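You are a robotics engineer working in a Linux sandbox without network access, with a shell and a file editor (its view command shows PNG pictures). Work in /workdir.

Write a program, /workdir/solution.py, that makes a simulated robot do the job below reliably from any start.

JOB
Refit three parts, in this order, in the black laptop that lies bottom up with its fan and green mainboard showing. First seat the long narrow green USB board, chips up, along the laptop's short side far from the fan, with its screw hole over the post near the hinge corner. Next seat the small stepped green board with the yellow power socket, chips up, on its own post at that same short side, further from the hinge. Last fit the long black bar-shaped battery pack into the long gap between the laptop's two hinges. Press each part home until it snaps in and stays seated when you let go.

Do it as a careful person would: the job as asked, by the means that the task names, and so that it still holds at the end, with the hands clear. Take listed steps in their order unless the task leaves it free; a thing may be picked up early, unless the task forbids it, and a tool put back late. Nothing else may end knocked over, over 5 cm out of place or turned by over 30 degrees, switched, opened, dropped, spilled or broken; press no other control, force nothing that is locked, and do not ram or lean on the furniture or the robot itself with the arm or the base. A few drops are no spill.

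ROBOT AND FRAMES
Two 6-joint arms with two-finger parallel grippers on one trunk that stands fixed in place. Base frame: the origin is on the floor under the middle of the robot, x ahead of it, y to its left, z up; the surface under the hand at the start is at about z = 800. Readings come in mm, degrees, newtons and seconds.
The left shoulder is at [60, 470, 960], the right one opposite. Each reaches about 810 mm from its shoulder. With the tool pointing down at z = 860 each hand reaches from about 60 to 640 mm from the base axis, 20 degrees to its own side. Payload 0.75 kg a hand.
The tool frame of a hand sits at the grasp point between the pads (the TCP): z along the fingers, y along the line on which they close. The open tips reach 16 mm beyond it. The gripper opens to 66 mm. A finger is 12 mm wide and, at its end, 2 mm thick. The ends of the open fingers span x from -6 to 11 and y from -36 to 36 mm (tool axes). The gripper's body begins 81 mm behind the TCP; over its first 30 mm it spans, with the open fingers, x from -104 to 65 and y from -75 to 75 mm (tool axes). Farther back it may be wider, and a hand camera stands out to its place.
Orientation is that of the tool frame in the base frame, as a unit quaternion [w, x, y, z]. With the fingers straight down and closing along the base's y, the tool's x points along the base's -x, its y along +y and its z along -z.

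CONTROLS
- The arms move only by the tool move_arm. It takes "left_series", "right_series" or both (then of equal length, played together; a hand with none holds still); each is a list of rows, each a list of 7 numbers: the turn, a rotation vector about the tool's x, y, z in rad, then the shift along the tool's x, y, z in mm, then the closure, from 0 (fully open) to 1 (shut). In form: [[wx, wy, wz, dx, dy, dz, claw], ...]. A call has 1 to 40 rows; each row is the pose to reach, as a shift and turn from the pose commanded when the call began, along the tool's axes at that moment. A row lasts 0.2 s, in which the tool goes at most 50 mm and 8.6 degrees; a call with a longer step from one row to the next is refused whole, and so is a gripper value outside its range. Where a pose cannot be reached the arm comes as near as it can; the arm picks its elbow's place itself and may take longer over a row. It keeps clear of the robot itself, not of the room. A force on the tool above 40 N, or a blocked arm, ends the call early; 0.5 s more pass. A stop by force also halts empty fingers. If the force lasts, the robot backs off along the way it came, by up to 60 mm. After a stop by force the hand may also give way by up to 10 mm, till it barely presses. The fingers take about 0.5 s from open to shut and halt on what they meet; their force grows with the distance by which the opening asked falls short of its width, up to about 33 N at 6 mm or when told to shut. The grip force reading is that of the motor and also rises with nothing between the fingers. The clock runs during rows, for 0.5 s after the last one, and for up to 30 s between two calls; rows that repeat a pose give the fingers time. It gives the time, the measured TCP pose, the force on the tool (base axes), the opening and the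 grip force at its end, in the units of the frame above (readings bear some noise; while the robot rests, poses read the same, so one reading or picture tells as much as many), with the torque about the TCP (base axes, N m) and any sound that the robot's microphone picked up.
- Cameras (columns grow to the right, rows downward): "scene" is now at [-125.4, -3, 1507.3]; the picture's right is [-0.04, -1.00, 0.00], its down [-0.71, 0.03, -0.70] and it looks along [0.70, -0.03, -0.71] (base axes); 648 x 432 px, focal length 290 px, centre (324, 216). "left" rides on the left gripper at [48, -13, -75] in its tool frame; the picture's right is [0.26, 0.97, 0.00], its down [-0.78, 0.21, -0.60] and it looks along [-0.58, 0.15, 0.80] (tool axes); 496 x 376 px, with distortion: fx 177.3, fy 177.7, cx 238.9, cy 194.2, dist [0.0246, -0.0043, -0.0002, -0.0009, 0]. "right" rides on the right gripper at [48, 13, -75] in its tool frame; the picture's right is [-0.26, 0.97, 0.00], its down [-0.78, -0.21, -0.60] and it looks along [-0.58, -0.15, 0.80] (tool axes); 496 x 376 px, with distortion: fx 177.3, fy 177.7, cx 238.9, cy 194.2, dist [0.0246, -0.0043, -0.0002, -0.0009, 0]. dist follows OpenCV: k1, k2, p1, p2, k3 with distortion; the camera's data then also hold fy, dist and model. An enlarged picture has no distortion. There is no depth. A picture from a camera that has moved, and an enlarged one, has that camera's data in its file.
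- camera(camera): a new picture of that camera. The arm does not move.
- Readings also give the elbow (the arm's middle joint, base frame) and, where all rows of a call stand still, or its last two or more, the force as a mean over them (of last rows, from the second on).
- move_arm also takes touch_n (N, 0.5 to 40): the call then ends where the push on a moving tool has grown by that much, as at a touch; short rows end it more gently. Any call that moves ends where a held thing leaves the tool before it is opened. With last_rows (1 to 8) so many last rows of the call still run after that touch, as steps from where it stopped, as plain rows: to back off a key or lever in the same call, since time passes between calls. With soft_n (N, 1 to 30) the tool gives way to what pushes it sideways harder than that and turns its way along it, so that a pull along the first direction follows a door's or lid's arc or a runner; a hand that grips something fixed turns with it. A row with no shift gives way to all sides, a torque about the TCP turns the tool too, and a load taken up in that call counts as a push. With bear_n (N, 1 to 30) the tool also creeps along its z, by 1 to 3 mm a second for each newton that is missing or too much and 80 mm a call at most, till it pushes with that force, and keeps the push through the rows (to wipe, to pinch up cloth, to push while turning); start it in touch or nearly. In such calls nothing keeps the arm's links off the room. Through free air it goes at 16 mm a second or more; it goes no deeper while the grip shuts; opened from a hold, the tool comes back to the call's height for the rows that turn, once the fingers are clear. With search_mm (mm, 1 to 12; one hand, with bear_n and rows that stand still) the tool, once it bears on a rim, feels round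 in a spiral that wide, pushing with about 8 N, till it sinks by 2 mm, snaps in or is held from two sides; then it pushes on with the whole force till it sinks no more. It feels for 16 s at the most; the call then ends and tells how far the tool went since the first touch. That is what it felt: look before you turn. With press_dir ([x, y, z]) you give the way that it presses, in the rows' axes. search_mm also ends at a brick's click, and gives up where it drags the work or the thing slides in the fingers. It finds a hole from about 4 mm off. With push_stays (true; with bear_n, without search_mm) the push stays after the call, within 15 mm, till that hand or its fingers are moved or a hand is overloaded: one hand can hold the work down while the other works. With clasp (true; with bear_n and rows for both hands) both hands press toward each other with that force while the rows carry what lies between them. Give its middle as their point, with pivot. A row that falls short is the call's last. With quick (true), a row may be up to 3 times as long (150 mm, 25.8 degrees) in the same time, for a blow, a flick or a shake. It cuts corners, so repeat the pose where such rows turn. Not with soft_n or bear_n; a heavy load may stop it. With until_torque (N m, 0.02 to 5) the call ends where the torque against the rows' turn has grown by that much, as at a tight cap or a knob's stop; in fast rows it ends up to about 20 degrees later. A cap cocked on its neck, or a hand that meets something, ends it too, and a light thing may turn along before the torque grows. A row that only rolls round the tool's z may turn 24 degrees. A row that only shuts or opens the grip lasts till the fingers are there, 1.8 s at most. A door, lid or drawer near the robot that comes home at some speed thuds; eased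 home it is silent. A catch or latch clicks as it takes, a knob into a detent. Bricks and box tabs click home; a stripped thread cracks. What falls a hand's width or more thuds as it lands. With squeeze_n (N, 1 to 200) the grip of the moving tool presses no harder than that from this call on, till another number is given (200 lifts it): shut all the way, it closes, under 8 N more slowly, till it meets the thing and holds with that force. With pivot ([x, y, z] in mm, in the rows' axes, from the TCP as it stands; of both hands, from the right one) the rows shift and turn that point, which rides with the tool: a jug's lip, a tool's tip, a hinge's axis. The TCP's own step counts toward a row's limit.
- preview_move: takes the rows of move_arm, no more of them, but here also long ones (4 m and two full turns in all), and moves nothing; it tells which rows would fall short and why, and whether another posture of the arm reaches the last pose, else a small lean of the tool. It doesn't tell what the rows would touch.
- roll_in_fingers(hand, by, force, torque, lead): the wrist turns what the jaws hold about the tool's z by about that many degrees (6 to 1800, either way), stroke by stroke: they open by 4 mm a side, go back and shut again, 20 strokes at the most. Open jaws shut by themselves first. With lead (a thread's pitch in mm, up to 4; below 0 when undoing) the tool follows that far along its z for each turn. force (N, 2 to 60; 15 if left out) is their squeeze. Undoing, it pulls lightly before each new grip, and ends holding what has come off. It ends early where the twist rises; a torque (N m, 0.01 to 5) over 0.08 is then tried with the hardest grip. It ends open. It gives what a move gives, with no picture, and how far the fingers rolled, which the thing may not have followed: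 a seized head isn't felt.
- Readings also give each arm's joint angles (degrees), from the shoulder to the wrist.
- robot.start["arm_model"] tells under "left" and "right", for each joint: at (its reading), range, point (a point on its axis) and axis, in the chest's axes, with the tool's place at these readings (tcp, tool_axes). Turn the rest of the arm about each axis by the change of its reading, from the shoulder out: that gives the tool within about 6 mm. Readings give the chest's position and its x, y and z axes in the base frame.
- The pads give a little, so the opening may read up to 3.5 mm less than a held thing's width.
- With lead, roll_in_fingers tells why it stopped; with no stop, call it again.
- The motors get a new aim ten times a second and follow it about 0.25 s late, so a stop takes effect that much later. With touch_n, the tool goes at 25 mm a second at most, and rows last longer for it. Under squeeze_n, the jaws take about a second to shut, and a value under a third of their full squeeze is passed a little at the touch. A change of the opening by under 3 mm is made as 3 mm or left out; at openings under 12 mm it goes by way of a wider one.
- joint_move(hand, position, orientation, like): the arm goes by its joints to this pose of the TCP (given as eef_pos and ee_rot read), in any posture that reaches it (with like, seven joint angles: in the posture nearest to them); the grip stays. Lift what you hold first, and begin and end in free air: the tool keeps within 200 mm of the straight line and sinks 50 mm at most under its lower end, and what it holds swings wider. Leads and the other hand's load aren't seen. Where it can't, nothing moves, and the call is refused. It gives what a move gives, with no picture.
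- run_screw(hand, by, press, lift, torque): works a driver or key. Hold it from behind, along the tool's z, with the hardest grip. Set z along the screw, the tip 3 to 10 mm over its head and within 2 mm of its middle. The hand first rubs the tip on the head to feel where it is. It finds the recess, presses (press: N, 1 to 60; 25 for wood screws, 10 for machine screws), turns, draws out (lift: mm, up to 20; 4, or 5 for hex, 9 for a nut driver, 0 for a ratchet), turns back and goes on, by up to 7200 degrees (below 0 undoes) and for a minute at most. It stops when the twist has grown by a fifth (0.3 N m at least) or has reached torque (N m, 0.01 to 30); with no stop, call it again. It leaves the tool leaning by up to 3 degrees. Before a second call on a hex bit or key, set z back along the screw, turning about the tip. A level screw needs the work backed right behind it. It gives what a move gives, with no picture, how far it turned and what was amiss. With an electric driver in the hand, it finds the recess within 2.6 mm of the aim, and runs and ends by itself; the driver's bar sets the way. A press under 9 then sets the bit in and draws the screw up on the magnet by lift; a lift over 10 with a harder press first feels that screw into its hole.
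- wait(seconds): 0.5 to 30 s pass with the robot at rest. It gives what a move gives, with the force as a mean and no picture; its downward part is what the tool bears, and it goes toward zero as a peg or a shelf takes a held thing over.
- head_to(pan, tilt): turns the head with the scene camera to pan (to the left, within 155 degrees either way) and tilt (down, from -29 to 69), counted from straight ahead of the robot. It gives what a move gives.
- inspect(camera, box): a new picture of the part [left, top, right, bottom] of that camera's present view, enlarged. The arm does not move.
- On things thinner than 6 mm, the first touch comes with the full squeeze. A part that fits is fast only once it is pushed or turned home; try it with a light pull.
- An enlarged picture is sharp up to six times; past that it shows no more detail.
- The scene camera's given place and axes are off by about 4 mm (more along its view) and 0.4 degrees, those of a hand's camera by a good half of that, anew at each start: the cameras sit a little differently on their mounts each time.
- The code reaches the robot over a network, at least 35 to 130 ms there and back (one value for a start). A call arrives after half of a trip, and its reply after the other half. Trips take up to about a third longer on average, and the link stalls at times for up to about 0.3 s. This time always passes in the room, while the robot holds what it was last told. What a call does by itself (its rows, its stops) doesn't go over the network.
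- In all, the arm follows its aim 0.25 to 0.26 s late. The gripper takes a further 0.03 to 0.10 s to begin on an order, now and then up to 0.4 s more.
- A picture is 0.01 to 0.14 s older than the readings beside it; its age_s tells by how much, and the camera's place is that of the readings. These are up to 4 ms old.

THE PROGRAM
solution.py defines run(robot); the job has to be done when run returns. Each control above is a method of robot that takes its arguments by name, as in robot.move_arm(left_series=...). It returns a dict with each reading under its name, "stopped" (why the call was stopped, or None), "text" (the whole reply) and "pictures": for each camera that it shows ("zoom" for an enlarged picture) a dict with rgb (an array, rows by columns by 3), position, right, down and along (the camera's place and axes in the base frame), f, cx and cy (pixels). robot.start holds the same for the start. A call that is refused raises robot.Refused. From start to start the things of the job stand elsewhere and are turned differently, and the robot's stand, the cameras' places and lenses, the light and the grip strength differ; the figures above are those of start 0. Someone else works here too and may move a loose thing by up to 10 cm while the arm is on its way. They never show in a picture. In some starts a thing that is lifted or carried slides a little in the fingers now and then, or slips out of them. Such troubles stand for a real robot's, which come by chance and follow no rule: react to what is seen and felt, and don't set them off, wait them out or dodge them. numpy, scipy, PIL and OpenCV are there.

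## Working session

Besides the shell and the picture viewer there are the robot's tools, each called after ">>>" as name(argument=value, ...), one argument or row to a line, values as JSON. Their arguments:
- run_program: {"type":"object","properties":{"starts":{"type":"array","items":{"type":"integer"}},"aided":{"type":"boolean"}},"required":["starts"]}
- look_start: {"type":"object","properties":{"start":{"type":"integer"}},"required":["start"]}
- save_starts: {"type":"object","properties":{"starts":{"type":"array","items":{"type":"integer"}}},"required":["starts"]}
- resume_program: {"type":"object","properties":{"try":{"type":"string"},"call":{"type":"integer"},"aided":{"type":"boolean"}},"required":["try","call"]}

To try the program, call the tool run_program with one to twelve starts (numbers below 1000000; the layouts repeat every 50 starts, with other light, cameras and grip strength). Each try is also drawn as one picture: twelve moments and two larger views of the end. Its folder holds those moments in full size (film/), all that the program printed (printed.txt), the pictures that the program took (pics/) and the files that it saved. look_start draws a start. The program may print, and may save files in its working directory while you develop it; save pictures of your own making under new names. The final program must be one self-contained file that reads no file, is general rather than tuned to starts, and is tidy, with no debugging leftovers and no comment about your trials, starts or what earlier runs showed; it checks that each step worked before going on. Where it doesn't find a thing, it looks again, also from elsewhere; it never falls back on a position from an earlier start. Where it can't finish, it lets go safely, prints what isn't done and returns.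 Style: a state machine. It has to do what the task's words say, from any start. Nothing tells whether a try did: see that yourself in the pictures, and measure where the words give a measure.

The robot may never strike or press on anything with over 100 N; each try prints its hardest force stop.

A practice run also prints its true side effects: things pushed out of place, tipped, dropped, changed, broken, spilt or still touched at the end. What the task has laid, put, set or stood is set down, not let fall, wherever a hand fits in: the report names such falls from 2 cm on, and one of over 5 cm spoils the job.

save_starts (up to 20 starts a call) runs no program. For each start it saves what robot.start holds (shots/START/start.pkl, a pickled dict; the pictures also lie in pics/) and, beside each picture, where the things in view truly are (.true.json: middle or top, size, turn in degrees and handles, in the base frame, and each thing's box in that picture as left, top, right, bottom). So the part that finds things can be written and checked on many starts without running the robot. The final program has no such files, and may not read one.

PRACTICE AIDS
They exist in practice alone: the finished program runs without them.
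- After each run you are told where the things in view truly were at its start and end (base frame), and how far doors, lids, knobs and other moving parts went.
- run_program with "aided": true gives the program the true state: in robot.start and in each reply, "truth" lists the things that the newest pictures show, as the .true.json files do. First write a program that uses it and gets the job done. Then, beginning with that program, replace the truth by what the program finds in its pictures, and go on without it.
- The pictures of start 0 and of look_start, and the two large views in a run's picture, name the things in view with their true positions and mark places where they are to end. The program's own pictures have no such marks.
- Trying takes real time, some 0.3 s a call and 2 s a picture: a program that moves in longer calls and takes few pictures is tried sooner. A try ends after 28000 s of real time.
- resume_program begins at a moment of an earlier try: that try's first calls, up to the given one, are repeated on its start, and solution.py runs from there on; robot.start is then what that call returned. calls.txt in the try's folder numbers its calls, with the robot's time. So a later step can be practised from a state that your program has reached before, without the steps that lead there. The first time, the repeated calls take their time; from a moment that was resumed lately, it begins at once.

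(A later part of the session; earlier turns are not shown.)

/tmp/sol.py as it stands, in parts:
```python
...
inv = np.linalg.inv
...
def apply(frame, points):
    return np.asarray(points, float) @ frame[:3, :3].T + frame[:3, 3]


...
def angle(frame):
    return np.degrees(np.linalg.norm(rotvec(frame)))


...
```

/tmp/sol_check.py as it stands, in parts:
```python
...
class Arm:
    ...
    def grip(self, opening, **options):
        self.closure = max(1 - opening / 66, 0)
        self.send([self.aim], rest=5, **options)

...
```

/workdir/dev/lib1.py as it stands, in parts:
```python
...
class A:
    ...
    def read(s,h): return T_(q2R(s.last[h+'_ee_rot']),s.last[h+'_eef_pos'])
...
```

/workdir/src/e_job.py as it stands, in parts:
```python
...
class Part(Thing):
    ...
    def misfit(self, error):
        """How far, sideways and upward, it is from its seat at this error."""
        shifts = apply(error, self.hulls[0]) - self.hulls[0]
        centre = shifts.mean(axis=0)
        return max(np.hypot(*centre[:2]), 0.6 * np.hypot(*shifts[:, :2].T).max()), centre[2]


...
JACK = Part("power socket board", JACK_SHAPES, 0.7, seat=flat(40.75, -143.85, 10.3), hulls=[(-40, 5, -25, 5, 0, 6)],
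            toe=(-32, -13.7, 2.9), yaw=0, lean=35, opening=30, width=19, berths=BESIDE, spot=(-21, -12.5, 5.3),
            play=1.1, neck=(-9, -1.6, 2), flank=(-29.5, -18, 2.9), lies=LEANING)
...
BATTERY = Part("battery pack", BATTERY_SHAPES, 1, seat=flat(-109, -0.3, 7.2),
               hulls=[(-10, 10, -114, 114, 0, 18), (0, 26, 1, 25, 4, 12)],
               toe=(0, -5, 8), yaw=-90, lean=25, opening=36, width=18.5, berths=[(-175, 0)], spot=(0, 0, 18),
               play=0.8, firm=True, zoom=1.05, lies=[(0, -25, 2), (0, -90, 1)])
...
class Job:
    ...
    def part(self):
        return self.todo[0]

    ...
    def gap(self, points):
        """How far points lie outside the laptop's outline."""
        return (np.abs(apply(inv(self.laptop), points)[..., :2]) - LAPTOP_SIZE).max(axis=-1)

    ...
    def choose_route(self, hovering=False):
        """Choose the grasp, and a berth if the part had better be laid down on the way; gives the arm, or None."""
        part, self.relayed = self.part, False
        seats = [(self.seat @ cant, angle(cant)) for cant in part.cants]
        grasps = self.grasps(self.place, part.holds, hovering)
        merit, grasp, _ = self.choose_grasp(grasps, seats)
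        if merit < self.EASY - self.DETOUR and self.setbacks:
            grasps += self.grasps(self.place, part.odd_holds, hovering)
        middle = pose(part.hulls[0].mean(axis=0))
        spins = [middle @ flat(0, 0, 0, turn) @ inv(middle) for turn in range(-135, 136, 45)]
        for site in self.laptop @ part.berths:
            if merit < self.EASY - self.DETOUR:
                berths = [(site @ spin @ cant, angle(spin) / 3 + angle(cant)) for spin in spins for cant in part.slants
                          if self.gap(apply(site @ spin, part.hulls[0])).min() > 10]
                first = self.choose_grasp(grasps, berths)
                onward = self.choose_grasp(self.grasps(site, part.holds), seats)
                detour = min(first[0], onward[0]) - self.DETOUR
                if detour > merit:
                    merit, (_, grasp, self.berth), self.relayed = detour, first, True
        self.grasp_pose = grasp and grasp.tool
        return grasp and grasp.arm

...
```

```bash
cd /workdir && cat src/b_shapes.py src/c_vision.py
```

```text
# ---------------------------------------------------------------- drawings
# A shape is (kind, tone against its surroundings, height, numbers). Paths run anticlockwise round what has that tone.
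# Laptop: origin under its middle, x away from the hinges, y toward the fan. The parts' axes are those of the laptop
# once they are seated; the origin lies under a board's screw hole and under the middle of the battery's bar.
# A board's back is drawn as it lies after half a turn about its x axis.

TABS = (109.4, 92.4, 76.4, 58.5, 40.5, 25.5, 11.5, -5.5, -22.4, -42.4, -60.4, -78.4, -96.4, -111.4)
LAPTOP_SHAPES = [
    # metal plates with their holes, slots and tape
    ("path", "light", 10.1, -87.2, -146, -87.2, -164.4, -15.1, -164.4, -15.1, -131),
    ("path", "light", 10.1, -15.15, -125, -15.2, -30),
    ("path", "light", 10.1, 44.8, -109, 44.8, -38.2, 0.6, -38.2, 0.65, -118),
    ("path", "light", 10.1, 18, -122.35, 44.8, -122.35),
    ("path", "light", 10.2, 46, -142.8, 55.85, -142.3, 55.85, -136.1, -0.3, -136.15, -0.3, -164.35, 10.9, -164.35,
     10.9, -156.35, 19.7, -156.35, 19.7, -164.35, 33.85, -164.35, 33.85, -146),
    ("path", "light", 10.2, 46, -121.35, 55.85, -121.3, 55.85, -110.15, 46, -110.1),
    *[("disc", "dark", 10.3, x, y, 1.5)
      for x, y in ((25.8, -159.25), (5.8, -159.25), (50.75, -139.2), (50.75, -114.25))],
    *[("box", "dark", 10.05, x - 3.3, x + 3.3, y - 1.2, y + 1.2)
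      for x in (-35.25, -53.7, -72.2) for y in (-56.4, -75.35, -94.35, -113.3)],
    *[("disc", "dark", 10.2, x, y, 1.25) for x in (-35.2, -72.2) for y in (-65.9, -103.8)],
    ("box", "dark", 10.1, -83.2, -80.4, 40.65, 52.35),
    ("box", "dark", 10.6, 31.65, 38.2, -121.3, -115.1),
    ("box", "dark", 11.2, -48.15, -40.2, -133.25, -121.35),
    ("path", "dark", 10.2, 16.8, -97.8, 24.25, -114.45, 30, -111.9, 22.1, -94.25),
    # the row of tabs along the battery gap
    *[("disc", "dark", 10.4, -88.25, y, 1.45) for y in TABS],
    *[("path", "light", 10.5, -90.8, y + 2.5, -90.8, y - 2.5) for y in TABS],
    *[("path", "light", 10.05, -85.3, a - 5, -85.3, b + 5) for a, b in zip(TABS, TABS[1:])],
    # stickers, hinge plate, posts
    ("loop", "light", 9.7, 96.4, -150.3, 79.8, -151.15, 79.6, -146.9, 59.35, -147.95, 59.85, -157.5, 73.9, -156.8,
     74.1, -161.05, 96.9, -159.85),
    ("loop", "light", 9.8, 79.8, -64.65, 69.85, -65.5, 71.65, -85.75, 81.55, -84.9),
    ("box", "light", 17.15, -99.6, -84.5, -141.85, -123.4),
    ("disc", "light", 11.3, -6.25, -151.25, 1.3),
    *[("disc", "light", z, x, y, 1.95) for x, y, z in (
        (-78.15, -142.35, 12.5), (-101.15, -156.35, 12.5), (-4.75, -159.25, 12.5), (9.8, -149.75, 14.4),
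        (16.8, -164.75, 10.25), (40.75, -143.85, 14.4), (70.75, -115.2, 16.9))],
    # mainboard and fan
    *[("disc", "light", 13.7, *disc) for disc in (
        (-44.85, 55.05, 2.85), (-47.8, 3.55, 2.85), (81.4, -2.35, 4.45), (34.45, 80.55, 2.85), (-70.8, 62, 3.1),
        (-22.4, 68.05, 3.05), (16.15, -3.4, 4.3), (-72.75, -18.4, 2.85))],
    *[("box", "light", 15.35, *box) for box in (
        (-66.45, -58.3, 61.7, 66.2), (-71.6, -62.95, -10.05, -5.95), (-25.4, -5.2, -6.9, -2))],
    ("loop", "light", 13.8, 39.2, 68.5, 27.2, 68.85, 25.9, 25.65, 37.7, 25.15),
    ("loop", "light", 13.8, 51.1, 58.45, 41.5, 57.8, 44.85, 10.65, 54.35, 11.3),
    ("box", "light", 13.7, 28.35, 37.85, -7, 21.25),
    ("disc", "dark", 18.8, -33.5, 110.95, 23.55),
]
USB_SHAPES = [
    ("disc", "light", 1.0, 0, 0, 3.45), ("disc", "dark", 1.0, 0, 0, 1.1),
    ("disc", "light", 1.0, 73.5, -16.85, 4.25), ("disc", "dark", 1.0, 73.5, -16.85, 1.05),
    ("box", "light", 1.75, 68.5, 75.65, -11.85, -5.65),
    ("path", "light", 1.1, 57, -20.95, 66.15, -20.9, 69, -13.8, 66.15, -11.75, 66.1, -5.7, 55.7, -5.75),
    ("loop", "light", 1.0, -0.8, 4.95, -4.15, 6.6, -4.2, 3.3),
    ("box", "light", 2.75, 7.35, 21.15, 0, 6.05), ("box", "light", 2.75, 23, 30.45, 0, 6.05),
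    ("path", "light", 1.0, 10, -23.7, 32.4, -23.65, 32.4, -17),
    ("path", "light", 1.0, 31.6, -17, 31.6, -22.8, 10, -22.85),
    ("box", "light", 5.5, -16, -1.85, -26.65, -12.15),
    ("box", "light", 1.8, -25.8, -22.6, -15.1, -12.9), ("box", "light", 1.8, -22.7, -21.35, -18.5, -16.25),
    ("box", "light", 1.55, -18.7, -16.45, -8.5, -6.65),
    ("path", "green", 0.8, 57, -22.1, 78.3, -22, 78.3, -4.55, 37.25, -4.65, 37.15, 8.25, -5.6, 8.1, -5.6, -3.85,
     -32, -3.95, -32.05, -10.15, -28.1, -10.25, -28.05, -22.2, -18, -22.2),
    ("path", "green", 0.8, 0, -24.1, 44, -24.1),
]
JACK_SHAPES = [
    ("disc", "light", 5.35, 0, 0, 2.85), ("disc", "dark", 5.35, 0, 0, 1.1),
    ("disc", "light", 5.3, -31.5, -8.5, 1.95), ("disc", "light", 5.3, -36, -8.5, 1.95),
    ("disc", "light", 5.4, -13.1, -2.5, 1.45),
    ("box", "light", 6.05, -34, -28.5, -16.15, -11.45), ("box", "dark", 6.4, -33.15, -29.35, -15.3, -12.25),
    ("box", "light", 6.25, -3.05, 1.1, -6.45, -2.85),
    ("box", "brown", 6.8, -19.2, -10.6, -0.2, 2.75),
    ("box", "warm", 5.8, -38.05, -20.9, -24.1, -19.4),
    ("path", "green", 5.15, -19.8, -18.85, -18, -11.45, -13, -7, 4.05, -7, 4.05, 3.75, -21.1, 3.7, -22.05, -3.35,
     -39.05, -3.4, -38.95, -18.7),
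]
JACK_BACK_SHAPES = [
    ("disc", "light", 2.45, 0, 0, 2.85), ("disc", "dark", 2.45, 0, 0, 1.1), ("disc", "light", 2.4, -13.1, 2.5, 1.45),
    ("box", "warm", 6.6, -38.05, -20.9, 19.4, 24.1),
    ("path", "brown", 6.3, -37, 18.5, -37, 10.5, -22, 10.5, -22, 18.5),
    ("path", "green", 2.3, -38.95, 18.7, -39.05, 3.4, -22.05, 3.35, -21.1, -3.7, 4.05, -3.75, 4.05, 7, -13, 7,
     -18, 11.45, -19.8, 18.85),
]
BATTERY_SHAPES = [
    # the outlines of the words on the label
    ("disc", "light", 18.1, -0.95, 17.25, 1.75),
    *[("path", "light", 18.1, *path) for path in (
        (1.65, 54.35, -2.7, 56.1), (-2.65, 50.2, -2.65, 30.8), (0.75, 31, 0.7, 46.5), (-2.2, 30.75, 0.2, 30.6),
        (1.7, 26.75, -2.7, 26.7, -2.75, 23.7), (-2.6, 12.2, 0.2, 12.2), (-2.7, 10.2, -2.7, 7.2),
        (1.6, -2.8, -2.65, -4.7), (-2.6, -5.7, 1.65, -7.5),
        (-2.7, -9, -2.65, -21.75, -1.55, -22.55, 1, -22.55, 1.8, -21.5, 1.75, -10), (0.7, -24.35, -2.6, -24.3),
        (-2.6, -36.55, 0.2, -36.55), (-2.65, -39, -2.7, -45.2), (1.85, -45, 1.85, -39), (1.65, -46.65, -2.6, -48.05),
        (-2.6, -55.8, 0.2, -55.8))],
    # the slots of the plug
    *[("path", "dark", 10.8, 20.3, y - 0.5, 24.7, y - 0.5) for y in np.linspace(3.9, 22.05, 8)],
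    *[("path", "dark", 10.8, 24.7, y + 0.5, 20.3, y + 0.5) for y in np.linspace(3.9, 22.05, 8)],
]


# ---------------------------------------------------------------- seeing

TONES = {"light": (0, 1), "dark": (0, -1), "green": (1, 1), "brown": (1, -1), "warm": (2, 1)}   # plane, sign


def trace(kind, numbers, spacing):
    """Points and outward normals along the border of a flat shape."""
    if kind == "disc":
        x, y, radius = numbers
        turns = np.linspace(0, 2 * np.pi, max(8, int(2 * np.pi * radius / spacing)), endpoint=False)
        normals = np.c_[np.cos(turns), np.sin(turns)]
        return normals * radius + (x, y), normals
    if kind == "box":
        x0, x1, y0, y1 = numbers
        numbers = (x0, y0, x1, y0, x1, y1, x0, y1)
    knots = np.reshape(numbers, (-1, 2)).astype(float)
    if kind != "path":
        knots = np.vstack([knots, knots[0]])
    points, normals = [], []
    for a, b in zip(knots, knots[1:]):
        length = np.linalg.norm(b - a)
        count = max(1, round(length / spacing))
        points.append(a + np.outer((np.arange(count) + 1) / (count + 1), b - a))
        normals.append(np.tile(np.array([b[1] - a[1], a[0] - b[0]]) / length, (count, 1)))
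    return np.vstack(points), np.vstack(normals)


class Model:
    """A drawing as points on its edges."""

    def __init__(self, shapes, spacing):
        rows = np.array([(*point, z, *normal, 0, *TONES[tone]) for kind, tone, z, *numbers in shapes
                         for point, normal in zip(*trace(kind, numbers, spacing))])
        self.points, self.normals = rows[:, :3], rows[:, 3:6]
        self.tangents = np.cross((0, 0, 1), self.normals)
        self.channel, self.sign = rows[:, 6].astype(int), rows[:, 7]
        self.centre = self.points.mean(axis=0)
        self.radius = np.linalg.norm(self.points - self.centre, axis=1).max()


class Fingers:
    """The outline of the open fingertips as the hand's camera sees it, in tool axes."""

    def __init__(self, opening):
        y = opening / 2
        lines = np.array([[(9.97, y + 6.92, 4), (7.5, y + 1.89, 16)], [(7.5, y, 16), (-2.5, y, 16)],
                          [(-2.5, y, 16), (-9.26, y + 1.8, -4)]])
        lines = np.vstack([lines, lines[:, ::-1] * (1, -1, 1)])
        share = np.linspace(0.05, 0.95, 24)[:, None]
        self.points = np.vstack([a + share * (b - a) for a, b in lines])
        self.tangents = np.repeat([(b - a) / np.linalg.norm(b - a) for a, b in lines], len(share), axis=0)
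        self.channel, self.sign = np.zeros(len(self.points), int), -np.ones(len(self.points))
        self.centre = self.points.mean(axis=0)


def camera_frame(data):
    axes = np.transpose([data["right"], data["down"], data["along"]])
    return pose(data["position"], Rotation.from_matrix(axes).as_matrix())


class Picture:
    """An enlarged picture as planes of brightness, greenness and warmth, with a mask of what may be used."""

    def __init__(self, data):
        self.camera = camera_frame(data)
        self.f, self.centre = data["f"], np.array([data["cx"], data["cy"]]) - 0.5
        red, green, blue = cv2.split(cv2.GaussianBlur(data["rgb"].astype(np.float32), (0, 0), 0.6))
        grey = 0.3 * red + 0.55 * green + 0.15 * blue + 15
        self.planes = cv2.merge([grey, 2.5 * (green - red), red - blue])
        self.mask = np.zeros(grey.shape, np.uint8)
        self.mask[3:-3, 3:-3] = 1

    def pixels(self, points):
        """Of points in the camera's frame."""
        return points[..., :2] / np.maximum(points[..., 2:], 1.0) * self.f + self.centre

    def hide(self, points):
        """Mask the hull of points in the base frame."""
        pixels = np.clip(self.pixels(apply(inv(self.camera), points)), -2e4, 2e4)
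        cv2.fillConvexPoly(self.mask, cv2.convexHull(pixels.astype(np.int32)), 0)

    def shows(self, pixels):
        u, v = np.round(pixels).astype(int).T
        rows, columns = self.mask.shape
        return self.mask[np.clip(v, 0, rows - 1), np.clip(u, 0, columns - 1)] > 0


def edges(picture, model, place, reach):
    """Look across each visible edge of the model, at place in the camera's frame, for the picture's edge."""
    points = apply(place, model.points)
    pixels = picture.pixels(points)
    seen = np.flatnonzero(picture.shows(pixels) & (points[:, 2] > 20))
    if len(seen) < 40:
        return None
    points, pixels = points[seen], pixels[seen]
    along = picture.pixels(points + 0.1 * model.tangents[seen] @ place[:3, :3].T) - pixels
    along /= np.linalg.norm(along, axis=1)[:, None]
    across = np.c_[-along[:, 1], along[:, 0]]
    steps = np.arange(-reach - 2, reach + 2.01, 0.5)
    profile = 0
    for shift in (-0.8, 0, 0.8):
        grid = ((pixels + shift * along)[:, None] + steps[:, None] * across[:, None]).astype(np.float32)
        profile += cv2.remap(picture.planes, grid, None, cv2.INTER_LINEAR, borderMode=cv2.BORDER_REPLICATE)
    index, channel = np.arange(len(seen)), model.channel[seen]
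    profile /= profile[..., :1].mean(axis=1, keepdims=True)
    slopes = (profile[:, :-4] + profile[:, 1:-3] - profile[:, 3:-1] - profile[:, 4:]) / 2
    slope = slopes[index, :, channel] * model.sign[seen, None]
    slope += 0.4 * np.abs(slopes[..., 0]) * (channel[:, None] > 0)     # a colour edge may be lighter on either side
    steps = steps[3:-3]
    left, middle, right = slope[:, :-2], slope[:, 1:-1], slope[:, 2:]
    peaks = (middle >= left) & (middle > right) & (middle > 0)
    merit = peaks * np.sqrt(np.abs(middle)) * np.exp(-(steps / reach) ** 2)
    best = merit.argmax(axis=1)
    a, b, c = left[index, best], middle[index, best], right[index, best]
    offset = steps[best] + 0.25 * np.clip((c - a) / np.maximum(2 * b - a - c, 1e-6), -1, 1)
    return seen, pixels + offset[:, None] * across, across, b * peaks[index, best]


def refine(picture, model, place, spread, prior=None, reaches=(6, 4, 3, 2, 2)):
    """Fit a model's place to the picture's edges; gives the share of its visible edges that match, and the place.

    spread (three mm, three degrees, in the model's axes) tells how far it is likely to be from prior.
    """
    stiffness = 1 / np.r_[spread[:3], np.radians(spread[3:])] ** 2
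    pivot, view = pose(model.centre), inv(picture.camera)
    prior, place = view @ (place if prior is None else prior), view @ place
    for reach in reaches:
        found = edges(picture, model, place, reach)
        if found is None:
            return 0.0, picture.camera @ place
        seen, targets, across, strength = found
        trust = strength ** 2 / (strength ** 2 + 0.01)
        for scale in (reach / 2, reach / 3, reach / 4):
            points = apply(place, model.points[seen])
            miss = ((targets - picture.pixels(points)) * across).sum(axis=1)
            pull = np.c_[across, -(across * points[:, :2]).sum(axis=1) / points[:, 2]] * picture.f / points[:, 2:]
            pull = pull @ place[:3, :3]
            jacobian = np.c_[pull, np.cross(model.points[seen] - model.centre, pull)]
            weight = trust / (1 + (miss / scale) ** 2) ** 2 / (2 * scale) ** 2
            back = inv(place @ pivot) @ prior @ pivot
            step = np.linalg.solve(jacobian.T * weight @ jacobian + np.diag(stiffness),
                                   jacobian.T @ (weight * miss) + stiffness * np.r_[back[:3, 3], rotvec(back)])
            place = place @ pivot @ pose(step[:3], rot(step[3:])) @ inv(pivot)
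    return np.sum(trust * (np.abs(miss) < 1.0)) / (len(seen) + 5), picture.camera @ place


def edge_directions(picture, plane, half, grain):
    """Unit gradients of the picture as it would look laid flat on a plane (in the camera's frame)."""
    grid = np.array([[grain, 0, -half * grain], [0, grain, -half * grain], [0, 0, 0], [0, 0, 1]])
    lens = np.array([[picture.f, 0, picture.centre[0]], [0, picture.f, picture.centre[1]], [0, 0, 1]])
    warp, size = lens @ (plane @ grid)[:3], (2 * half + 1,) * 2
    smooth = cv2.GaussianBlur(picture.planes, (0, 0), max(0.3, 0.45 * grain * picture.f / max(plane[2, 3], 60)))
    top = cv2.warpPerspective(smooth, warp, size, flags=cv2.INTER_LINEAR | cv2.WARP_INVERSE_MAP,
                              borderMode=cv2.BORDER_REPLICATE)
    column, row = np.meshgrid(*[np.arange(size[0])] * 2)
    valid = cv2.warpPerspective(picture.mask, warp, size, flags=cv2.WARP_INVERSE_MAP)
    valid = cv2.erode(valid * (warp[2, 0] * column + warp[2, 1] * row + warp[2, 2] > 20), None)
    level = 8 * cv2.blur(top[..., 0], (5, 5))[..., None]
    dx, dy = cv2.Sobel(top, cv2.CV_32F, 1, 0) / level, cv2.Sobel(top, cv2.CV_32F, 0, 1) / level
    scale = valid[..., None] / np.sqrt(dx * dx + dy * dy + 0.06 ** 2)
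    return dx * scale, dy * scale


def search(picture, model, place, span, turn, grain, keep=3):
    """The likeliest places within span (mm) and turn (degrees) of a place, in its plane."""
    plane = place @ pose(model.centre)
    reach = int(span / grain)
    half = reach + int(1.2 * model.radius / grain) + 4
    dx, dy = edge_directions(picture, inv(picture.camera) @ plane, half, grain)
    eye = (inv(plane) @ picture.camera)[:3, 3]
    matches, results = {}, []
    for yaw in np.linspace(-turn, turn, 2 * int(np.radians(turn) * model.radius / grain / 2.5 + 1) + 1):
        turned = flat(0, 0, 0, yaw)
        points, normals = apply(turned, model.points - model.centre), apply(turned, model.normals)
        points = eye + (points - eye) * eye[2] / (eye[2] - points[:, 2:])
        cells = np.clip(np.round(points[:, :2] / grain).astype(int) + half - reach, 0, 2 * (half - reach))
        sectors = np.round(np.arctan2(normals[:, 1], normals[:, 0]) * 8 / np.pi + 8 * (model.sign > 0)) % 16
        total = np.zeros((2 * reach + 1,) * 2, np.float32)
        for (u, v), key in zip(cells, zip(sectors * np.pi / 8, model.channel)):
            if key not in matches:
                match = np.maximum(dx[..., key[1]] * np.cos(key[0]) + dy[..., key[1]] * np.sin(key[0]), 0) ** 3
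                match = match.astype(np.float32) + cv2.dilate(match.astype(np.float32), None)
                matches[key] = match - 0.7 * cv2.blur(match, (15, 15))
            total += matches[key][v:v + 2 * reach + 1, u:u + 2 * reach + 1]
        for _ in range(keep):
            _, score, _, (u, v) = cv2.minMaxLoc(total)
            results.append((score, (u - reach) * grain, (v - reach) * grain, yaw))
            cv2.circle(total, (u, v), 4, -1e6, -1)
    best = []
    for _, x, y, yaw in sorted(results, reverse=True):
        if len(best) < keep and all(np.hypot(x - a, y - b) > 4 * grain or 20 < abs(yaw - c) < 340 for a, b, c in best):
            best.append((x, y, yaw))
    return [plane @ flat(x, y, 0, yaw) @ pose(-model.centre) for x, y, yaw in best]
```

```bash
cd /workdir && cat src/x_debug.py src/x_drop.py src/x_jack.py src/x_resume.py; cat dev/plan1.py; cat lg ss pp
```

```text
import pickle, time, builtins
np.set_printoptions(suppress=True, precision=2, linewidth=200)
_log=open('log.txt','w',buffering=1); FITS=[]; NPIC=[0]; TNOW=[0]
def dbg(*a): builtins.print(*a,file=_log)
def print(*a): builtins.print(*a); dbg('>>>',*a)
def six(T): return np.r_[T[:3,3],np.degrees(rotvec(T))].round(2)
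def _wrap(cls,name,after=None,before=None):
    f=getattr(cls,name)
    def g(self,*a,**k):
        if before: before(self,*a,**k)
        r=f(self,*a,**k)
        if after: after(self,r,*a,**k)
        return r
    g.__name__=name; setattr(cls,name,g)
def _pic(self,r,data): self.rgb=data['rgb']; NPIC[0]+=1; self.n=NPIC[0]; self.im=None
_wrap(Picture,'__init__',_pic)
def _call(self,r,control,**k):
    TNOW[0]=r.get('t',TNOW[0])
    o=[l for l in r['text'].split('\n') if not l.startswith(('left_','chest ','head pan','right_','t:','right joints','left joints','stops so'))] if control=='move_arm' else []
    if o or r.get('heard') or r.get('stopped'): dbg('   !!',TNOW[0],control,o,r.get('heard'),r.get('stopped'))
_wrap(Link,'__call__',_call)
def draw(picture, model, place, im=None, k=1):
    if im is None: im = cv2.resize((255*(picture.rgb/255)**.7*(.6+.4*picture.mask[...,None])).astype(np.uint8), None, fx=k, fy=k, interpolation=cv2.INTER_CUBIC)
    place=inv(picture.camera)@place
    f = edges(picture, model, place, 2)
    if f is None: return im
    seen, targets, across, strength = f
    px = picture.pixels(apply(place, model.points[seen])); miss = np.linalg.norm(targets - px, axis=1)
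    for p, m, s in zip(px, miss, strength):
        u,v=np.round((p+.5)*k-.5).astype(int)
        im[max(v-(k>1),0):v+1,max(u-(k>1),0):u+1]=((0,255,255) if m<1 and s>.05 else (255,0,0))
    return im
_refine=refine; LAST=[]
def refine(picture,model,*a,**k):
    r=_refine(picture,model,*a,**k); LAST.append(r); return r
_find=Thing.match; SH={}
def _f(self,picture,guess,*a,**k):
    LAST.clear(); t=time.time()
    try:
        share,place=_find(self,picture,guess,*a,**k); return share,place
    finally:
        SH[self.name]='%.2f'%share+('*%d'%len(LAST) if len(LAST)>1 else '')
        if share!=LAST[0][0] or share<.65: dbg('      search',self.name,picture.n,'%.2f>%.2f'%(LAST[0][0],share),len(LAST),'off',six(inv(guess)@place),'%.1fs'%(time.time()-t))
        picture.im=draw(picture,self.model,place,picture.im); cv2.putText(picture.im,str(picture.n),(4,30),0,.5,(255,0,255),1)
        cv2.imwrite('v%03d.jpg'%picture.n,picture.im[...,::-1],[1,90])
        FITS.append((picture.n,self.name,share,inv(picture.camera)@place,picture.f,picture.centre,np.packbits(picture.mask)))
Thing.match=_f
for _s in 'prepare survey approach grasp carry land release inspect press next_part recover finish lay_down seek plan topple roll_back turn_over straighten'.split():
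    if hasattr(Job,_s): _wrap(Job,_s,before=lambda self,_s=_s: dbg('==',_s,TNOW[0],self.todo[0].name if self.todo else ''))
_wrap(Job,'spot',lambda self,r,thing,*a: dbg('spot',thing.name,NPIC[0],[('back' if getattr(f,'front',0) else '',six(self.surveyed[f])) for f in thing.faces if f is LAPTOP or f in self.todo][0] if r else None,SH.get(thing.name)))
_wrap(Job,'plan',lambda self,r: r.__name__=='approach' and dbg('plan',self.arm.side,'lean %d'%round(np.degrees(np.arccos(-self.grasp_pose[2,2]))),self.relayed,[round(self.arm.bend(f@self.grasp_pose)) for f in (self.place,self.seat)]))
def _sg(self,r,**k):
    A=self.arm; dbg(NPIC[0],'g',SH[self.part.name],(apply(inv(self.place)@A.pose,TOE)-apply(self.grasp_pose,TOE)).round(1),six(inv(r[0])@A.pose)[3:].round(1),'F',A.force,A.opening)
_wrap(Job,'sight_grasp',_sg)
def _sb(self,r,*a,**k):
    A=self.arm; e=inv(self.seat)@self.place; c=self.part.hulls[0].mean(0)
    dbg(NPIC[0],'s',SH[self.part.name],SH['laptop'],(apply(e,c)-c).round(1),six(e)[3:].round(1),'toe',apply(inv(self.place)@A.pose,TOE).round(1),'F',A.force,A.opening)
_wrap(Job,'sight_seat',_sb); _wrap(Job,'sight_lying',_sb)
_wrap(Arm,'lean_on',lambda self,r,aim,force: dbg('   push',round(np.linalg.norm(force)),'F',self.force,apply(self.pose,TOE).round(1)))
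_wrap(Arm,'calibrate',lambda self,r: dbg('cal',self.side,r,'%.2f'%LAST[-1][0],six(LAST[-1][1])))
_wrap(Job,'choose_cant',lambda self,r,seat,c: dbg('cant',six(r)[3:5].round(),'bend',round(self.arm.bend(seat@r@inv(self.held))),'now',np.degrees(self.arm.joints).round()))
_wrap(Job,'choose_tip',lambda self,r: dbg('tip',round(heading(r)),'lean',round(np.degrees(np.arccos(-r[2,2]))),'bend',round(self.arm.bend(self.place@r))))
_wrap(Job,'grasp',before=lambda self: dbg('grasp_pose',six(self.grasp_pose@tilt(180,0))[3:].round(),'bend',round(self.arm.bend(self.place@self.grasp_pose))))
_run=run
def run(robot):
    try: _run(robot)
    finally: pickle.dump(FITS,open('fits.pkl','wb')); dbg('end',TNOW[0])
PARTS[:]=PARTS[1:]
_land=Job.land; _n={}; _rng=[]
def land(self):
    if not _rng: _rng.append(np.random.default_rng(int(self.surveyed[LAPTOP][0,3]*100)))
    n=_n[self.part.name]=_n.get(self.part.name,-1)+1
    if n>=2: return _land(self)
    self.cant=None; goal,_,_=self.sight_seat(); r=_rng[0]
    o=np.r_[r.normal(0,(6,2)[n],2),r.uniform(8,22),r.normal(0,(2,.7)[n])]
    if self.part is PARTS[0]: o[1]=abs(o[1])-2
    dbg('DROP',o.round())
    c=pose(self.part.model.centre)
    self.arm.settle(self.seat@c@flat(*o)@inv(c)@inv(self.held))
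    self.arm.grip(self.part.opening); self.arm.grip(0)
    raise Trouble('dropped')
Job.land=land
Job.ATTEMPTS=6

_init=Job.__init__
def _i(self,robot): _init(self,robot); self.todo=self.todo[1:2]
Job.__init__=_i

def run(robot):
    first=pickle.load(open('/workdir/shots/%d/start.pkl'%START,'rb'))
    now=robot.start
    class R:
        Refused=robot.Refused; start=first
        def __getattr__(self,n): return getattr(robot,n)
    job=Job(R())
    r=robot.wait(seconds=0.5)
    for arm in job.arms.values():
        arm.note(r); arm.aim=arm.joints.copy(); arm.closure=1.0 if arm.opening<21 else 1-arm.opening/66
    state=setup(job)
    job.prepare=state
    job.run()
import sys,pickle,time; sys.path[:0]=['/tmp','/workdir/dev']
import numpy as np, sol
from sol import *
from layouts import L
class R: start=pickle.load(open('/workdir/shots/0/start.pkl','rb')); Refused=Exception
class Done(Exception): pass
rng=np.random.default_rng(int(sys.argv[1]))
for n in range(int(sys.argv[2])):
    lx,ly,t,ux,uy=L[rng.integers(len(L))]
    j=Job(R()); j.change_to=lambda arm,j=j: setattr(j,'arm',arm); j.set_back=lambda r,j=j: None
    lap=flat(lx,ly,800,t+90); p=(JACK,JACK_BACK)[rng.integers(2)]; j.todo=[p]; j.setbacks=1
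    a,b=np.array([ux+118,uy+7]),apply(lap@JACK.seat,(-17,-10,0))[:2]
    c=a+(b-a)*rng.uniform(0,1.1)+rng.normal(0,12,2); h=rng.uniform(-180,180)
    j.laptop=lap; g=j.gap(np.r_[c,800]); tl=(0,0); z=800
    if g<0: z=811
    elif g<18: w=np.radians(t+90-h); tl=tuple(28*np.array([np.cos(w),np.sin(w)])); z=807
    j.surveyed={LAPTOP:lap,p:flat(*c,z+3,h)@tilt(*tl)@pose(-p.hulls[0].mean(0))}
    out=[]; t0=time.time()
    for step in range(7):
        try: j.plan()
        except Trouble as e: out.append('FAIL'); break
        A=j.arm; tool=j.place@j.grasp_pose
        d='%s%d(%d)'%(A.side[0],round(np.degrees(np.arccos(-tool[2,2]))),A.bend(tool))+'/%d'%round(heading(j.grasp_pose))
        if j.relayed:
            out.append(d+'>berth%d'%round(heading(inv(lap)@j.berth))); m=j.part.hulls[0].mean(0)
            j.surveyed[j.part]=flat(*j.berth[:2,3],800,heading(j.berth))
        elif j.part.front:
            A.joints=A.posture(tool); j.ground=lap; j.held=inv(j.grasp_pose); S={}
            def tr(goal): S['a']=goal; raise Done
            j.transport=tr
            try: j.turn_over(); out.append(d+'>NOFLIP'); j.surveyed[j.part]=lap@j.part.berths[0]
            except Done:
                s=S['a']; hd=heading(s); out.append(d+'>flip%d'%round(hd-t-90)); j.todo=[JACK]; j.surveyed[JACK]=flat(*apply(s,TOE)[:2],800,hd)
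        else: out.append(d+'>seat'); break
    print((lx,ly,t),c.round(),'gap %d'%g,'h %d'%h,'back' if p.front else 'top',np.round(tl),' '.join(out),'%.0fs'%(time.time()-t0),flush=True)
#!/bin/bash
# lg run start from to
sed 's/  */ /g; s/\[ /[/g; s/ \]/]/g; s/\. / /g; s/\.\]/]/g; s/power socket board/jack/; s/battery pack/bat/; s/USB board/usb/' runs/$1_start$2/log.txt | cut -c1-150 | awk -v a="$3" -v b="$4" 'a==""||$0~a{p=1} p&&b!=""&&$0~b{exit} p'
#!/bin/bash
r=$1; shift
for s in "$@"; do echo "#### $s"; ./lg $r $s | awk '/heard/{print "   snap"; next} /OFFSET|DROP|>>>|^plan|^tip|^end/{print; next} /^grasp_pose/{gp=$0} /^cant/{c=$0} /== release/{print "   rel("n"):",last,c; next} /== (carry|lay_down)/{if(ng)print "   grasp("ng"):",last,gp; ng=0; next} /== land/{n=0} /== grasp/{ng=0} /== inspect/{ins=1;next} / g /{ng++} / [sg] /{n++; if(ins){print "   lie:",$0; ins=0}; last=$0}' | sed 's/ F \[[^]]*\]//; s/ now .*//; s/land: the right arm was stopped: stopped in row/row/' | cut -c1-135; done
#!/bin/bash
r=$1; w=$2; shift; shift
for s in "$@"; do echo "# $s: $(./lg $r $s | awk -v w="== press.*$w" '$0~w{p=1} /== next_part/{p=0} p' | grep -E " s |^tip|push|>>>" | sed 's/ F \[.*//; s/^[0-9]* s [^ ]* [^ ]*//; s/push /p/' | tr '\n' '|')"; done
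```

```bash
cd /workdir && sed -n 385,400p src/e_job.py && python3 - <<'E'
p='src/e_job.py'; s=open(p).read()
old='''                berths = [(site @ spin @ cant, angle(spin) / 3 + angle(cant)) for spin in spins for cant in part.slants
                          if self.gap(apply(site @ spin, part.hulls[0])).min() > 10]
'''
new='''                berths = [(site @ spin @ cant, angle(spin) / 3 + angle(cant)) for spin in spins for cant in part.slants
                          if self.gap(apply(site @ spin, part.hulls[0])).min() > 10
                          and part.misfit(inv(site @ spin) @ self.place)[0] > 10]
'''
assert old in s; open(p,'w').write(s.replace(old,new))
E
./mk; cp solution.py /tmp/sol.py; (timeout 550 python3 dev/plan1.py 1 30 > /tmp/p1.txt &  timeout 550 python3 dev/plan1.py 2 30 > /tmp/p2.txt; wait); cat /tmp/p1.txt /tmp/p2.txt | awk '{n=gsub(/>/,">")} n>=4||/FAIL/'; wc -l /tmp/p?.txt
```

```text
        self.lower(hanging)
        arm.grip(0, squeeze_n=self.PINCH / 2)
        standing = arm.pose
        for slope in np.radians((20, 35, 50, 65)):
            swing = (-length * np.sin(slope) - 3, 0, length * (np.cos(slope) - 1) - 1)
            arm.move(pose(site[:3, :3] @ swing) @ standing, step=4)
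        self.todo[0], self.surveyed[part.front] = part.front, site
        return self.recover

    def topple(self):
        """Stand a board that has rolled on to its socket in the fingers on the table, and tip it back chips up."""
        arm, part, pivot = self.arm, self.part, pose(self.part.toe)
        self.held, self.span = self.held @ pivot @ tilt(90, 0) @ inv(pivot), arm.opening
        tools = [up(10) @ self.level(berth) @ hand(part.toe, part.yaw, 30, roll)
                 for roll in (-30, -22) for berth in (self.berth, *self.laptop @ part.berths)]
        self.set_down(max(tools, key=lambda tool: min(self.ease(arm, tool, joints=arm.joints), self.EASY)))
(578.0, 112.0, -82.0) [627. -48.] gap -4 h -67 back [0 0] r41(42)/90>berth-90 r0(51)/0>berth0 r38(69)/0>flip8 r41(43)/0>seat 15s
(528, 172, -82) [592. -44.] gap 53 h 166 back [0 0] r41(44)/-90>berth135 r15(38)/-90>berth-45 r38(54)/0>flip8 r41(61)/0>seat 23s
(578.0, 112.0, -82.0) [615. -44.] gap -9 h 122 back [0 0] r41(55)/-85>berth45 r15(54)/90>berth0 r38(69)/0>flip8 r41(43)/0>seat 17s
(539.0, 162.0, -88.0) [595. -41.] gap 35 h 115 back [0 0] r41(63)/-90>berth45 r35(59)/90>berth0 r38(92)/0>flip2 r41(91)/0>seat 13s
(497, 111, -65) [571. -30.] gap -11 h -65 top [0 0] r35(57)/90>berth-90 r35(70)/90>berth-90 r0(36)/-90>berth0 r30(52)/0>seat 38s
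(528, 172, -82) [580. -71.] gap 77 h -85 back [0 0] r41(57)/90>berth-90 r0(49)/0>berth0 r38(88)/0>flip8 r41(61)/0>seat 17s
(560, 172, -91) [571.  30.] gap -27 h -112 back [0 0] l35(54)/90>berth-90 r0(43)/0>berth0 r38(84)/0>flip-1 l41(35)/0>seat 24s
(491.0, 102.0, -91.0) [ 583. -115.] gap 45 h -164 back [0 0] r25(55)/180>berth45 r35(90)/90>berth0 r38(94)/0>flip-1 r35(93)/0>seat 14s
(599.0, 88.0, -78.0) [665. -57.] gap -14 h -73 top [0 0] FAIL 10s
(572, 109, -86) [ 626. -100.] gap 42 h -158 back [0 0] r41(59)/180>berth135 r0(66)/90>berth0 r38(80)/0>flip4 r41(64)/0>seat 17s
(572, 109, -86) [625. -26.] gap -31 h -88 top [0 0] FAIL 10s
(591.0, 79.0, -70.0) [ 641. -142.] gap 54 h -91 back [0 0] r41(53)/90>berth-90 r41(56)/90>berth-90 r35(70)/90>berth-90 r6(48)/180>berth0 r35(45)/0>flip-5 r41(60)/0>seat 38s
  30 /tmp/p1.txt
  30 /tmp/p2.txt
  60 total
```

```bash
cd /workdir && ls shots | tr '\n' ' '; ls runs/066_start33; cat runs/066_start33/printed.txt | head -20; cat runs/066_start30/printed.txt | head; sed -n '100,150p' runs/066_start33/calls.txt | cut -c1-110
```

```text
0 1 10 11 12 13 14 15 16 17 18 19 2 3 4 5 52 6 7 8 9 calls.txt
film
film.png
pics
printed.txt
solution.py
carry: the right arm was stopped: stopped in row 7 (right hand): the held thing left the tool; the commanded pose is now the measured one
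carry: the right arm was stopped: stopped in row 6 (right hand): the held thing left the tool; the commanded pose is now the measured one
seek: the power socket board is not in sight
seek: the power socket board is not in sight
seek: the power socket board is not in sight
seek: the power socket board is not in sight
seek: the power socket board is not in sight
seek: the power socket board is not in sight
seek: the power socket board is not in sight
seek: the power socket board is not in sight
seek: the power socket board is not in sight
Not done: power socket board, battery pack
carry: the right arm was stopped: stopped in row 7 (right hand): the held thing left the tool; the commanded pose is now the measured one
carry: the right arm was stopped: stopped in row 8 (right hand): the held thing left the tool; the commanded pose is now the measured one
the power socket board lies loose, 24 mm from its seat
the power socket board lies loose, 24 mm from its seat
the power socket board lies loose, 24 mm from its seat
the power socket board lies loose, 24 mm from its seat
the power socket board lies loose, 24 mm from its seat
the power socket board lies loose, 24 mm from its seat
the power socket board lies loose, 24 mm from its seat
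the power socket board lies loose, 24 mm from its seat
100 118.1 s move_arm
101 119.5 s move_arm
102 121.4 s move_arm
103 123.3 s move_arm
104 123.4 s inspect
105 123.5 s inspect
106 125.0 s move_arm
107 127.2 s move_arm
108 128.8 s move_arm
109 131.1 s move_arm
110 131.2 s inspect
111 134.0 s move_arm
112 134.1 s inspect
113 136.0 s move_arm
114 137.2 s move_arm
115 138.3 s move_arm
116 138.3 s inspect
117 139.5 s move_arm
118 139.5 s inspect
119 140.7 s move_arm
120 140.7 s inspect
121 141.9 s move_arm
122 141.9 s inspect
123 143.1 s move_arm
124 143.1 s inspect
125 145.5 s move_arm
126 145.5 s inspect
127 147.5 s move_arm
128 149.9 s move_arm
129 151.7 s move_arm
130 154.0 s move_arm
131 155.8 s move_arm
132 157.3 s move_arm
133 163.3 s move_arm
134 164.3 s head_to
135 164.3 s camera
136 164.4 s inspect
137 166.1 s inspect
138 166.1 s inspect
139 166.3 s inspect
140 168.4 s inspect
141 170.5 s inspect
142 172.8 s inspect
143 173.1 s inspect
144 175.0 s inspect
145 177.1 s inspect
146 179.2 s inspect
147 179.6 s inspect
148 181.5 s inspect
149 183.7 s inspect
150 192.5 s move_arm
```

>>> save_starts(
  starts=[30,33],
)

```text
shots/30: start.pkl, pics/000_scene.true.json, pics/000_right.true.json, pics/000_left.true.json
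shots/33: start.pkl, pics/000_scene.true.json, pics/000_right.true.json, pics/000_left.true.json
```

```bash
cd /workdir && cat > src/x_r33.py <<'E'
START=33
def setup(job):
    job.todo=[JACK,BATTERY]; job.setbacks=2
    job.arm.grip(66)
    return job.prepare
E
./mk src/x_debug.py src/x_resume.py src/x_r33.py; grep -n "head_to" runs/066_start30/calls.txt | head -4
```

```text
5:5 9.6 s head_to
46:46 64.0 s head_to
144:144 181.3 s head_to
161:161 214.6 s head_to
```

>>> resume_program(
  try="066_start33",
  call=133,
)

```text
start 33: the program ran to its end; ended at 756 s after 642 calls; force stops 0; side effects: jack board tipped; picture: runs/069_start33/film.png
truly, at the start (base frame, mm): opened laptop middle [474.0, 159.0, 814.0], turned -106.0 degrees; laptop battery pack middle [283.0, 200.0, 809.0], turned -90.0 degrees; black aerial lead middle [446.0, 64.0, 811.0]; grey aerial lead middle [451.0, 60.0, 811.0]; laptop lid middle [482.0, 157.0, 803.0], turned to -0.0 degrees (shut 0.0, open 135.0); cooling fan middle [474.0, 275.0, 814.0], turned to -0.0 degrees (shut 0.0, open 360.0); usb board middle [410.0, -99.0, 803.0], turned -90.0 degrees; clock battery middle [570.0, 302.0, 819.0], turned -106.0 degrees; power jack board middle [528.0, -92.0, 803.0], turned -90.0 degrees
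truly, at the end (base frame, mm): opened laptop middle [474.0, 159.0, 814.0], turned -106.0 degrees; cooling fan middle [474.0, 275.0, 814.0], turned to -0.0 degrees (shut 0.0, open 360.0); clock battery middle [570.0, 302.0, 819.0], turned -106.0 degrees; laptop lid middle [482.0, 157.0, 803.0], turned to -0.0 degrees (shut 0.0, open 135.0); laptop battery pack middle [283.0, 200.0, 809.0], turned -90.0 degrees; wireless card middle [612.0, -248.0, 801.0], turned -78.0 degrees; black aerial lead middle [446.0, 64.0, 811.0]; red tester screwdriver middle [750.0, -338.0, 811.0], turned -123.0 degrees; grey aerial lead middle [451.0, 60.0, 811.0]; usb board middle [379.0, 29.0, 815.0], turned -106.0 degrees; nylon spudger middle [557.0, 719.0, 802.0], turned -89.0 degrees
truly, parts that move: laptop lid turns from 0 (shut) to 135 (open) degrees: -0 at the start, -0 to -0 on the way, -0 at the end; cooling fan turns from 0 (shut) to 360 (open) degrees: -0 at the start, -0 to -0 on the way, -0 at the end; right top drawer slides from 0 (shut) to 340 (open) mm: 0 at the start, 0 to 0 on the way, 0 at the end
grasp: the hand does not come down where it should
grasp: the hand does not come down where it should
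grasp: the hand does not come down where it should
grasp: the hand does not come down where it should
grasp: the hand does not come down where it should
grasp: the hand does not come down where it should
grasp: the hand does not come down where it should
Not done: power socket board, battery pack
```

```bash
cd /workdir && ./lg 069 33 | head -90
```

```text
== prepare 166.9 jack
cal left True 0.95 [-0.01 0.02 -1.43 -0.05 -0 0.09]
cal right True 0.95 [-0.87 -1.45 -0.23 0.07 0.01 -0.09]
== survey 169.3 jack
spot laptop 4 ('', array([476.58, 159.35, 800 , 0 , 0 , -16.37])) 0.90
 search jack 6 0.21>0.38 50 off [-1.64 0.65 -6.52 -35.72 0.2 7.01] 0.6s
 search jack 6 0.18>0.22 50 off [0.88 -2.38 -1.52 -0.13 -0.6 -10.04] 0.6s
 search jack 6 0.37>0.37 50 off [0.74 -1.29 1.17 -2.04 -2.41 -1.63] 0.6s
 search jack 7 0.30>0.33 50 off [-3.48 8.45 -6.94 -8.38 -7.22 3.13] 0.6s
 search jack 7 0.20>0.35 50 off [0.2 -1.6 0.81 -2.76 0.75 9.56] 0.6s
 search jack 7 0.27>0.49 50 off [-7.61 8.09 -0.88 -8.99 -9.23 2.28] 0.6s
 search jack 8 0.18>0.21 50 off [0.45 -4.34 0.53 -1.72 0.69 -5.16] 0.6s
 search jack 8 0.13>0.16 50 off [6.54 -4.54 9.44 -0.37 0.4 -3.45] 0.6s
 search jack 8 0.20>0.37 50 off [-1.66 8.06 2.79 0.29 -9.53 1.95] 0.6s
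spot jack 9 ('back', array([530.48, -48.36, 800 , 0 , 0 , 96.26])) 0.87
 search bat 11 0.30>0.53 50 off [17.19 -1.73 12.32 -0.84 -24.2 1.06] 0.5s
 search bat 11 0.50>0.62 50 off [1.96 12.09 2.32 -4.1 -11.43 15.05] 0.5s
 search bat 11 0.16>0.30 50 off [6.47 -2.56 2.91 1.6 11.09 0.78] 0.5s
 search bat 12 0.31>0.31 50 off [0.45 0.78 0.06 -0.41 0.03 -0.22] 0.5s
 search bat 12 0.22>0.25 50 off [6.41 2.08 -8.79 -0.9 0.05 -0.19] 0.6s
 search bat 12 0.27>0.60 50 off [11.42 -3.63 2.59 0.73 -20.34 -1.18] 0.5s
 search bat 13 0.33>0.36 50 off [0.46 1.61 1.34 0.07 -3.61 0.24] 0.6s
 search bat 13 0.22>0.25 50 off [3.3 0.69 0.42 -0.51 0.07 -0.04] 0.6s
 search bat 13 0.26>0.60 50 off [24.21 -5.96 14.5 -1.89 -22.54 2.8] 0.6s
spot bat 13 None 0.60*50
spot bat 15 ('', array([276.63, 200.65, 800 , 0 , 0 , -0.15])) 0.90
== plan 170.7 jack
plan right lean 15 True [57, 47]
== approach 170.7 jack
 search jack 16 0.10>0.93 4 off [4.19 3.26 1.82 -1.23 -1.2 0.91] 0.1s
grasp_pose [-12 -12 -89] bend 60
== grasp 202.5 jack
17 g 0.93 [-4.2 -1.9 51.1] [-1.4 -1.7 0.1] F [-5.97 -5.43 2] 28.9
18 g 0.90 [1.5 -1.3 15.9] [-0.2 -0.1 -0.2] F [1.72 2.63 -0.1] 28.9
19 g 0.92 [-0.1 -0.7 8.6] [-0.2 -0.3 -0.4] F [-5.88 -5.88 4.07] 28.9
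20 g 0.90 [-0.5 0.1 4.6] [-0.1 -0.3 -0] F [10.8 10.58 0.87] 28.9
21 g 0.90 [0.5 -0.8 2.3] [0.1 -0.2 -0] F [-5.72 -4.46 3.69] 28.9
22 g 0.91 [0.1 -0.3 -0.3] [-0.1 -0.4 -0.2] F [-6.13 -5.58 3.78] 28.9
23 g 0.93 [-0.1 -0.4 -0.6] [-0.4 -0.6 -0.1] F [-7.58 -7.17 5.19] 18.6
== lay_down 218.2 jack
cant [0 0] bend 60 now [44 49 61 -10 56 -138]
== recover 235.2 jack
== survey 245.8 jack
spot laptop 25 ('', array([476.96, 159.41, 800 , 0 , 0 , -16.37])) 0.90
spot jack 27 ('back', array([326.27, -49.3 , 800 , 0 , 0 , -16.88])) 0.89
spot bat 29 ('', array([276.95, 200.72, 800 , 0 , 0 , -0.19])) 0.89
== plan 247.0 jack
plan right lean 38 False [82, 81]
== approach 247.0 jack
 search jack 30 0.43>0.92 4 off [-6.2 2.3 -1.56 -2.34 0.03 1.11] 0.1s
grasp_pose [-0 -38 -0] bend 80
== grasp 259.5 jack
31 g 0.92 [6.3 -5.1 57.4] [1.1 -0.1 2.6] F [0.89 4.93 0.51] 31.6
32 g 0.91 [-0.5 -0.4 14.7] [0.3 0.3 -0.2] F [-2.57 -11.44 2.92] 31.6
33 g 0.91 [0.1 -0.1 8.3] [0 -0.5 0.1] F [0.06 4.83 -1.77] 31.6
 !! 269.8 move_arm ["right hand out of reach, approached as far as the arm can: row 1 (row 1: the arm would meet the robot's body; short by 4.0 mm and
34 g 0.89 [0.3 -0.2 8.2] [-0.1 -0.4 0.1] F [-2.1 -12.3 4] 31.6
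35 g 0.91 [0.2 -0.2 8.3] [0.1 -0.4 0.3] F [-2.28 -12.54 4.29] 31.6
36 g 0.90 [0.2 -0.1 8.1] [0 -0.3 0.2] F [-2.09 -11.49 4.04] 31.6
37 g 0.89 [0.1 0.6 7.4] [0.1 -0.6 0] F [-2.4 -7.89 5.17] 31.6
38 g 0.90 [0.1 0.9 7.1] [0.2 -0.6 -0] F [-0.83 -0.36 5.27] 31.6
39 g 0.91 [0.1 0.9 6.9] [0.2 -0.6 0] F [-0.97 -0.29 5.45] 31.6
40 g 0.89 [0.1 0.9 6.8] [0.2 -0.7 0] F [-1.25 -0.45 5.56] 31.6
41 g 0.89 [0.1 0.9 6.8] [0.3 -0.7 0.1] F [-1.27 -1.04 5.16] 31.6
42 g 0.89 [0.1 0.9 6.7] [0.3 -0.7 0.1] F [-0.95 -0.67 5.55] 31.6
43 g 0.89 [0.1 0.9 6.7] [0.3 -0.8 0.1] F [-0.8 -1.37 5.41] 31.6
44 g 0.90 [0.1 0.9 6.6] [0.3 -0.7 0.1] F [-0.95 -0.72 5.64] 31.6
45 g 0.89 [0.1 0.9 6.6] [0.3 -0.7 0.1] F [-1.14 -1.23 5.61] 31.6
46 g 0.89 [0.1 1 6.5] [0.3 -0.7 0.1] F [-1 -0.78 5.44] 31.6
47 g 0.89 [0.1 0.9 6.6] [0.4 -0.8 0.1] F [-1.24 -0.89 5.43] 31.6
48 g 0.90 [0.1 0.9 6.6] [0.4 -0.7 0.2] F [-1.19 -1.42 5.56] 31.6
49 g 0.89 [0.1 0.9 6.6] [0.4 -0.8 0.2] F [-1.08 -1.07 5.53] 31.6
50 g 0.90 [0.1 1 6.5] [0.4 -0.8 0.2] F [-0.84 -1.06 5.56] 31.6
51 g 0.89 [0.1 1 6.5] [0.4 -0.7 0.2] F [-0.87 -1.09 5.55] 31.6
52 g 0.90 [0.1 1 6.5] [0.4 -0.7 0.2] F [-0.78 -0.9 5.42] 31.6
53 g 0.89 [0.1 1 6.4] [0.5 -0.7 0.3] F [-1.12 -1.05 5.44] 31.6
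54 g 0.89 [0.1 1 6.4] [0.3 -0.7 0.2] F [-1.06 -1.4 5.44] 31.6
55 g 0.88 [0.1 1 6.3] [0.3 -0.7 0.1] F [-0.87 -0.97 5.33] 31.6
56 g 0.90 [0.1 1 6.4] [0.3 -0.8 0.1] F [-0.98 -0.79 5.58] 31.6
57 g 0.90 [0.1 1 6.5] [0.4 -0.7 0.2] F [-1.12 -1.48 5.46] 31.6
58 g 0.90 [0.1 1 6.3] [0.3 -0.8 0.2] F [-0.62 -0.73 5.6] 31.6
59 g 0.91 [0.1 1 6.4] [0.4 -0.8 0.2] F [-0.65 -1.03 5.58] 31.6
60 g 0.90 [0.1 1 6.4] [0.4 -0.8 0.2] F [-0.9 -0.86 5.09] 31.6
>>> grasp: the hand does not come down where it should
== recover 302.4 jack
== survey 311.6 jack
spot laptop 62 ('', array([477.39, 159.46, 800 , 0 , 0 , -16.36])) 0.90
spot jack 64 ('back', array([326.58, -49.4 , 800 , 0 , 0 , -17])) 0.89
spot bat 66 ('', array([277.22, 200.78, 800 , 0 , 0 , -0.22])) 0.89
== plan 312.8 jack
```

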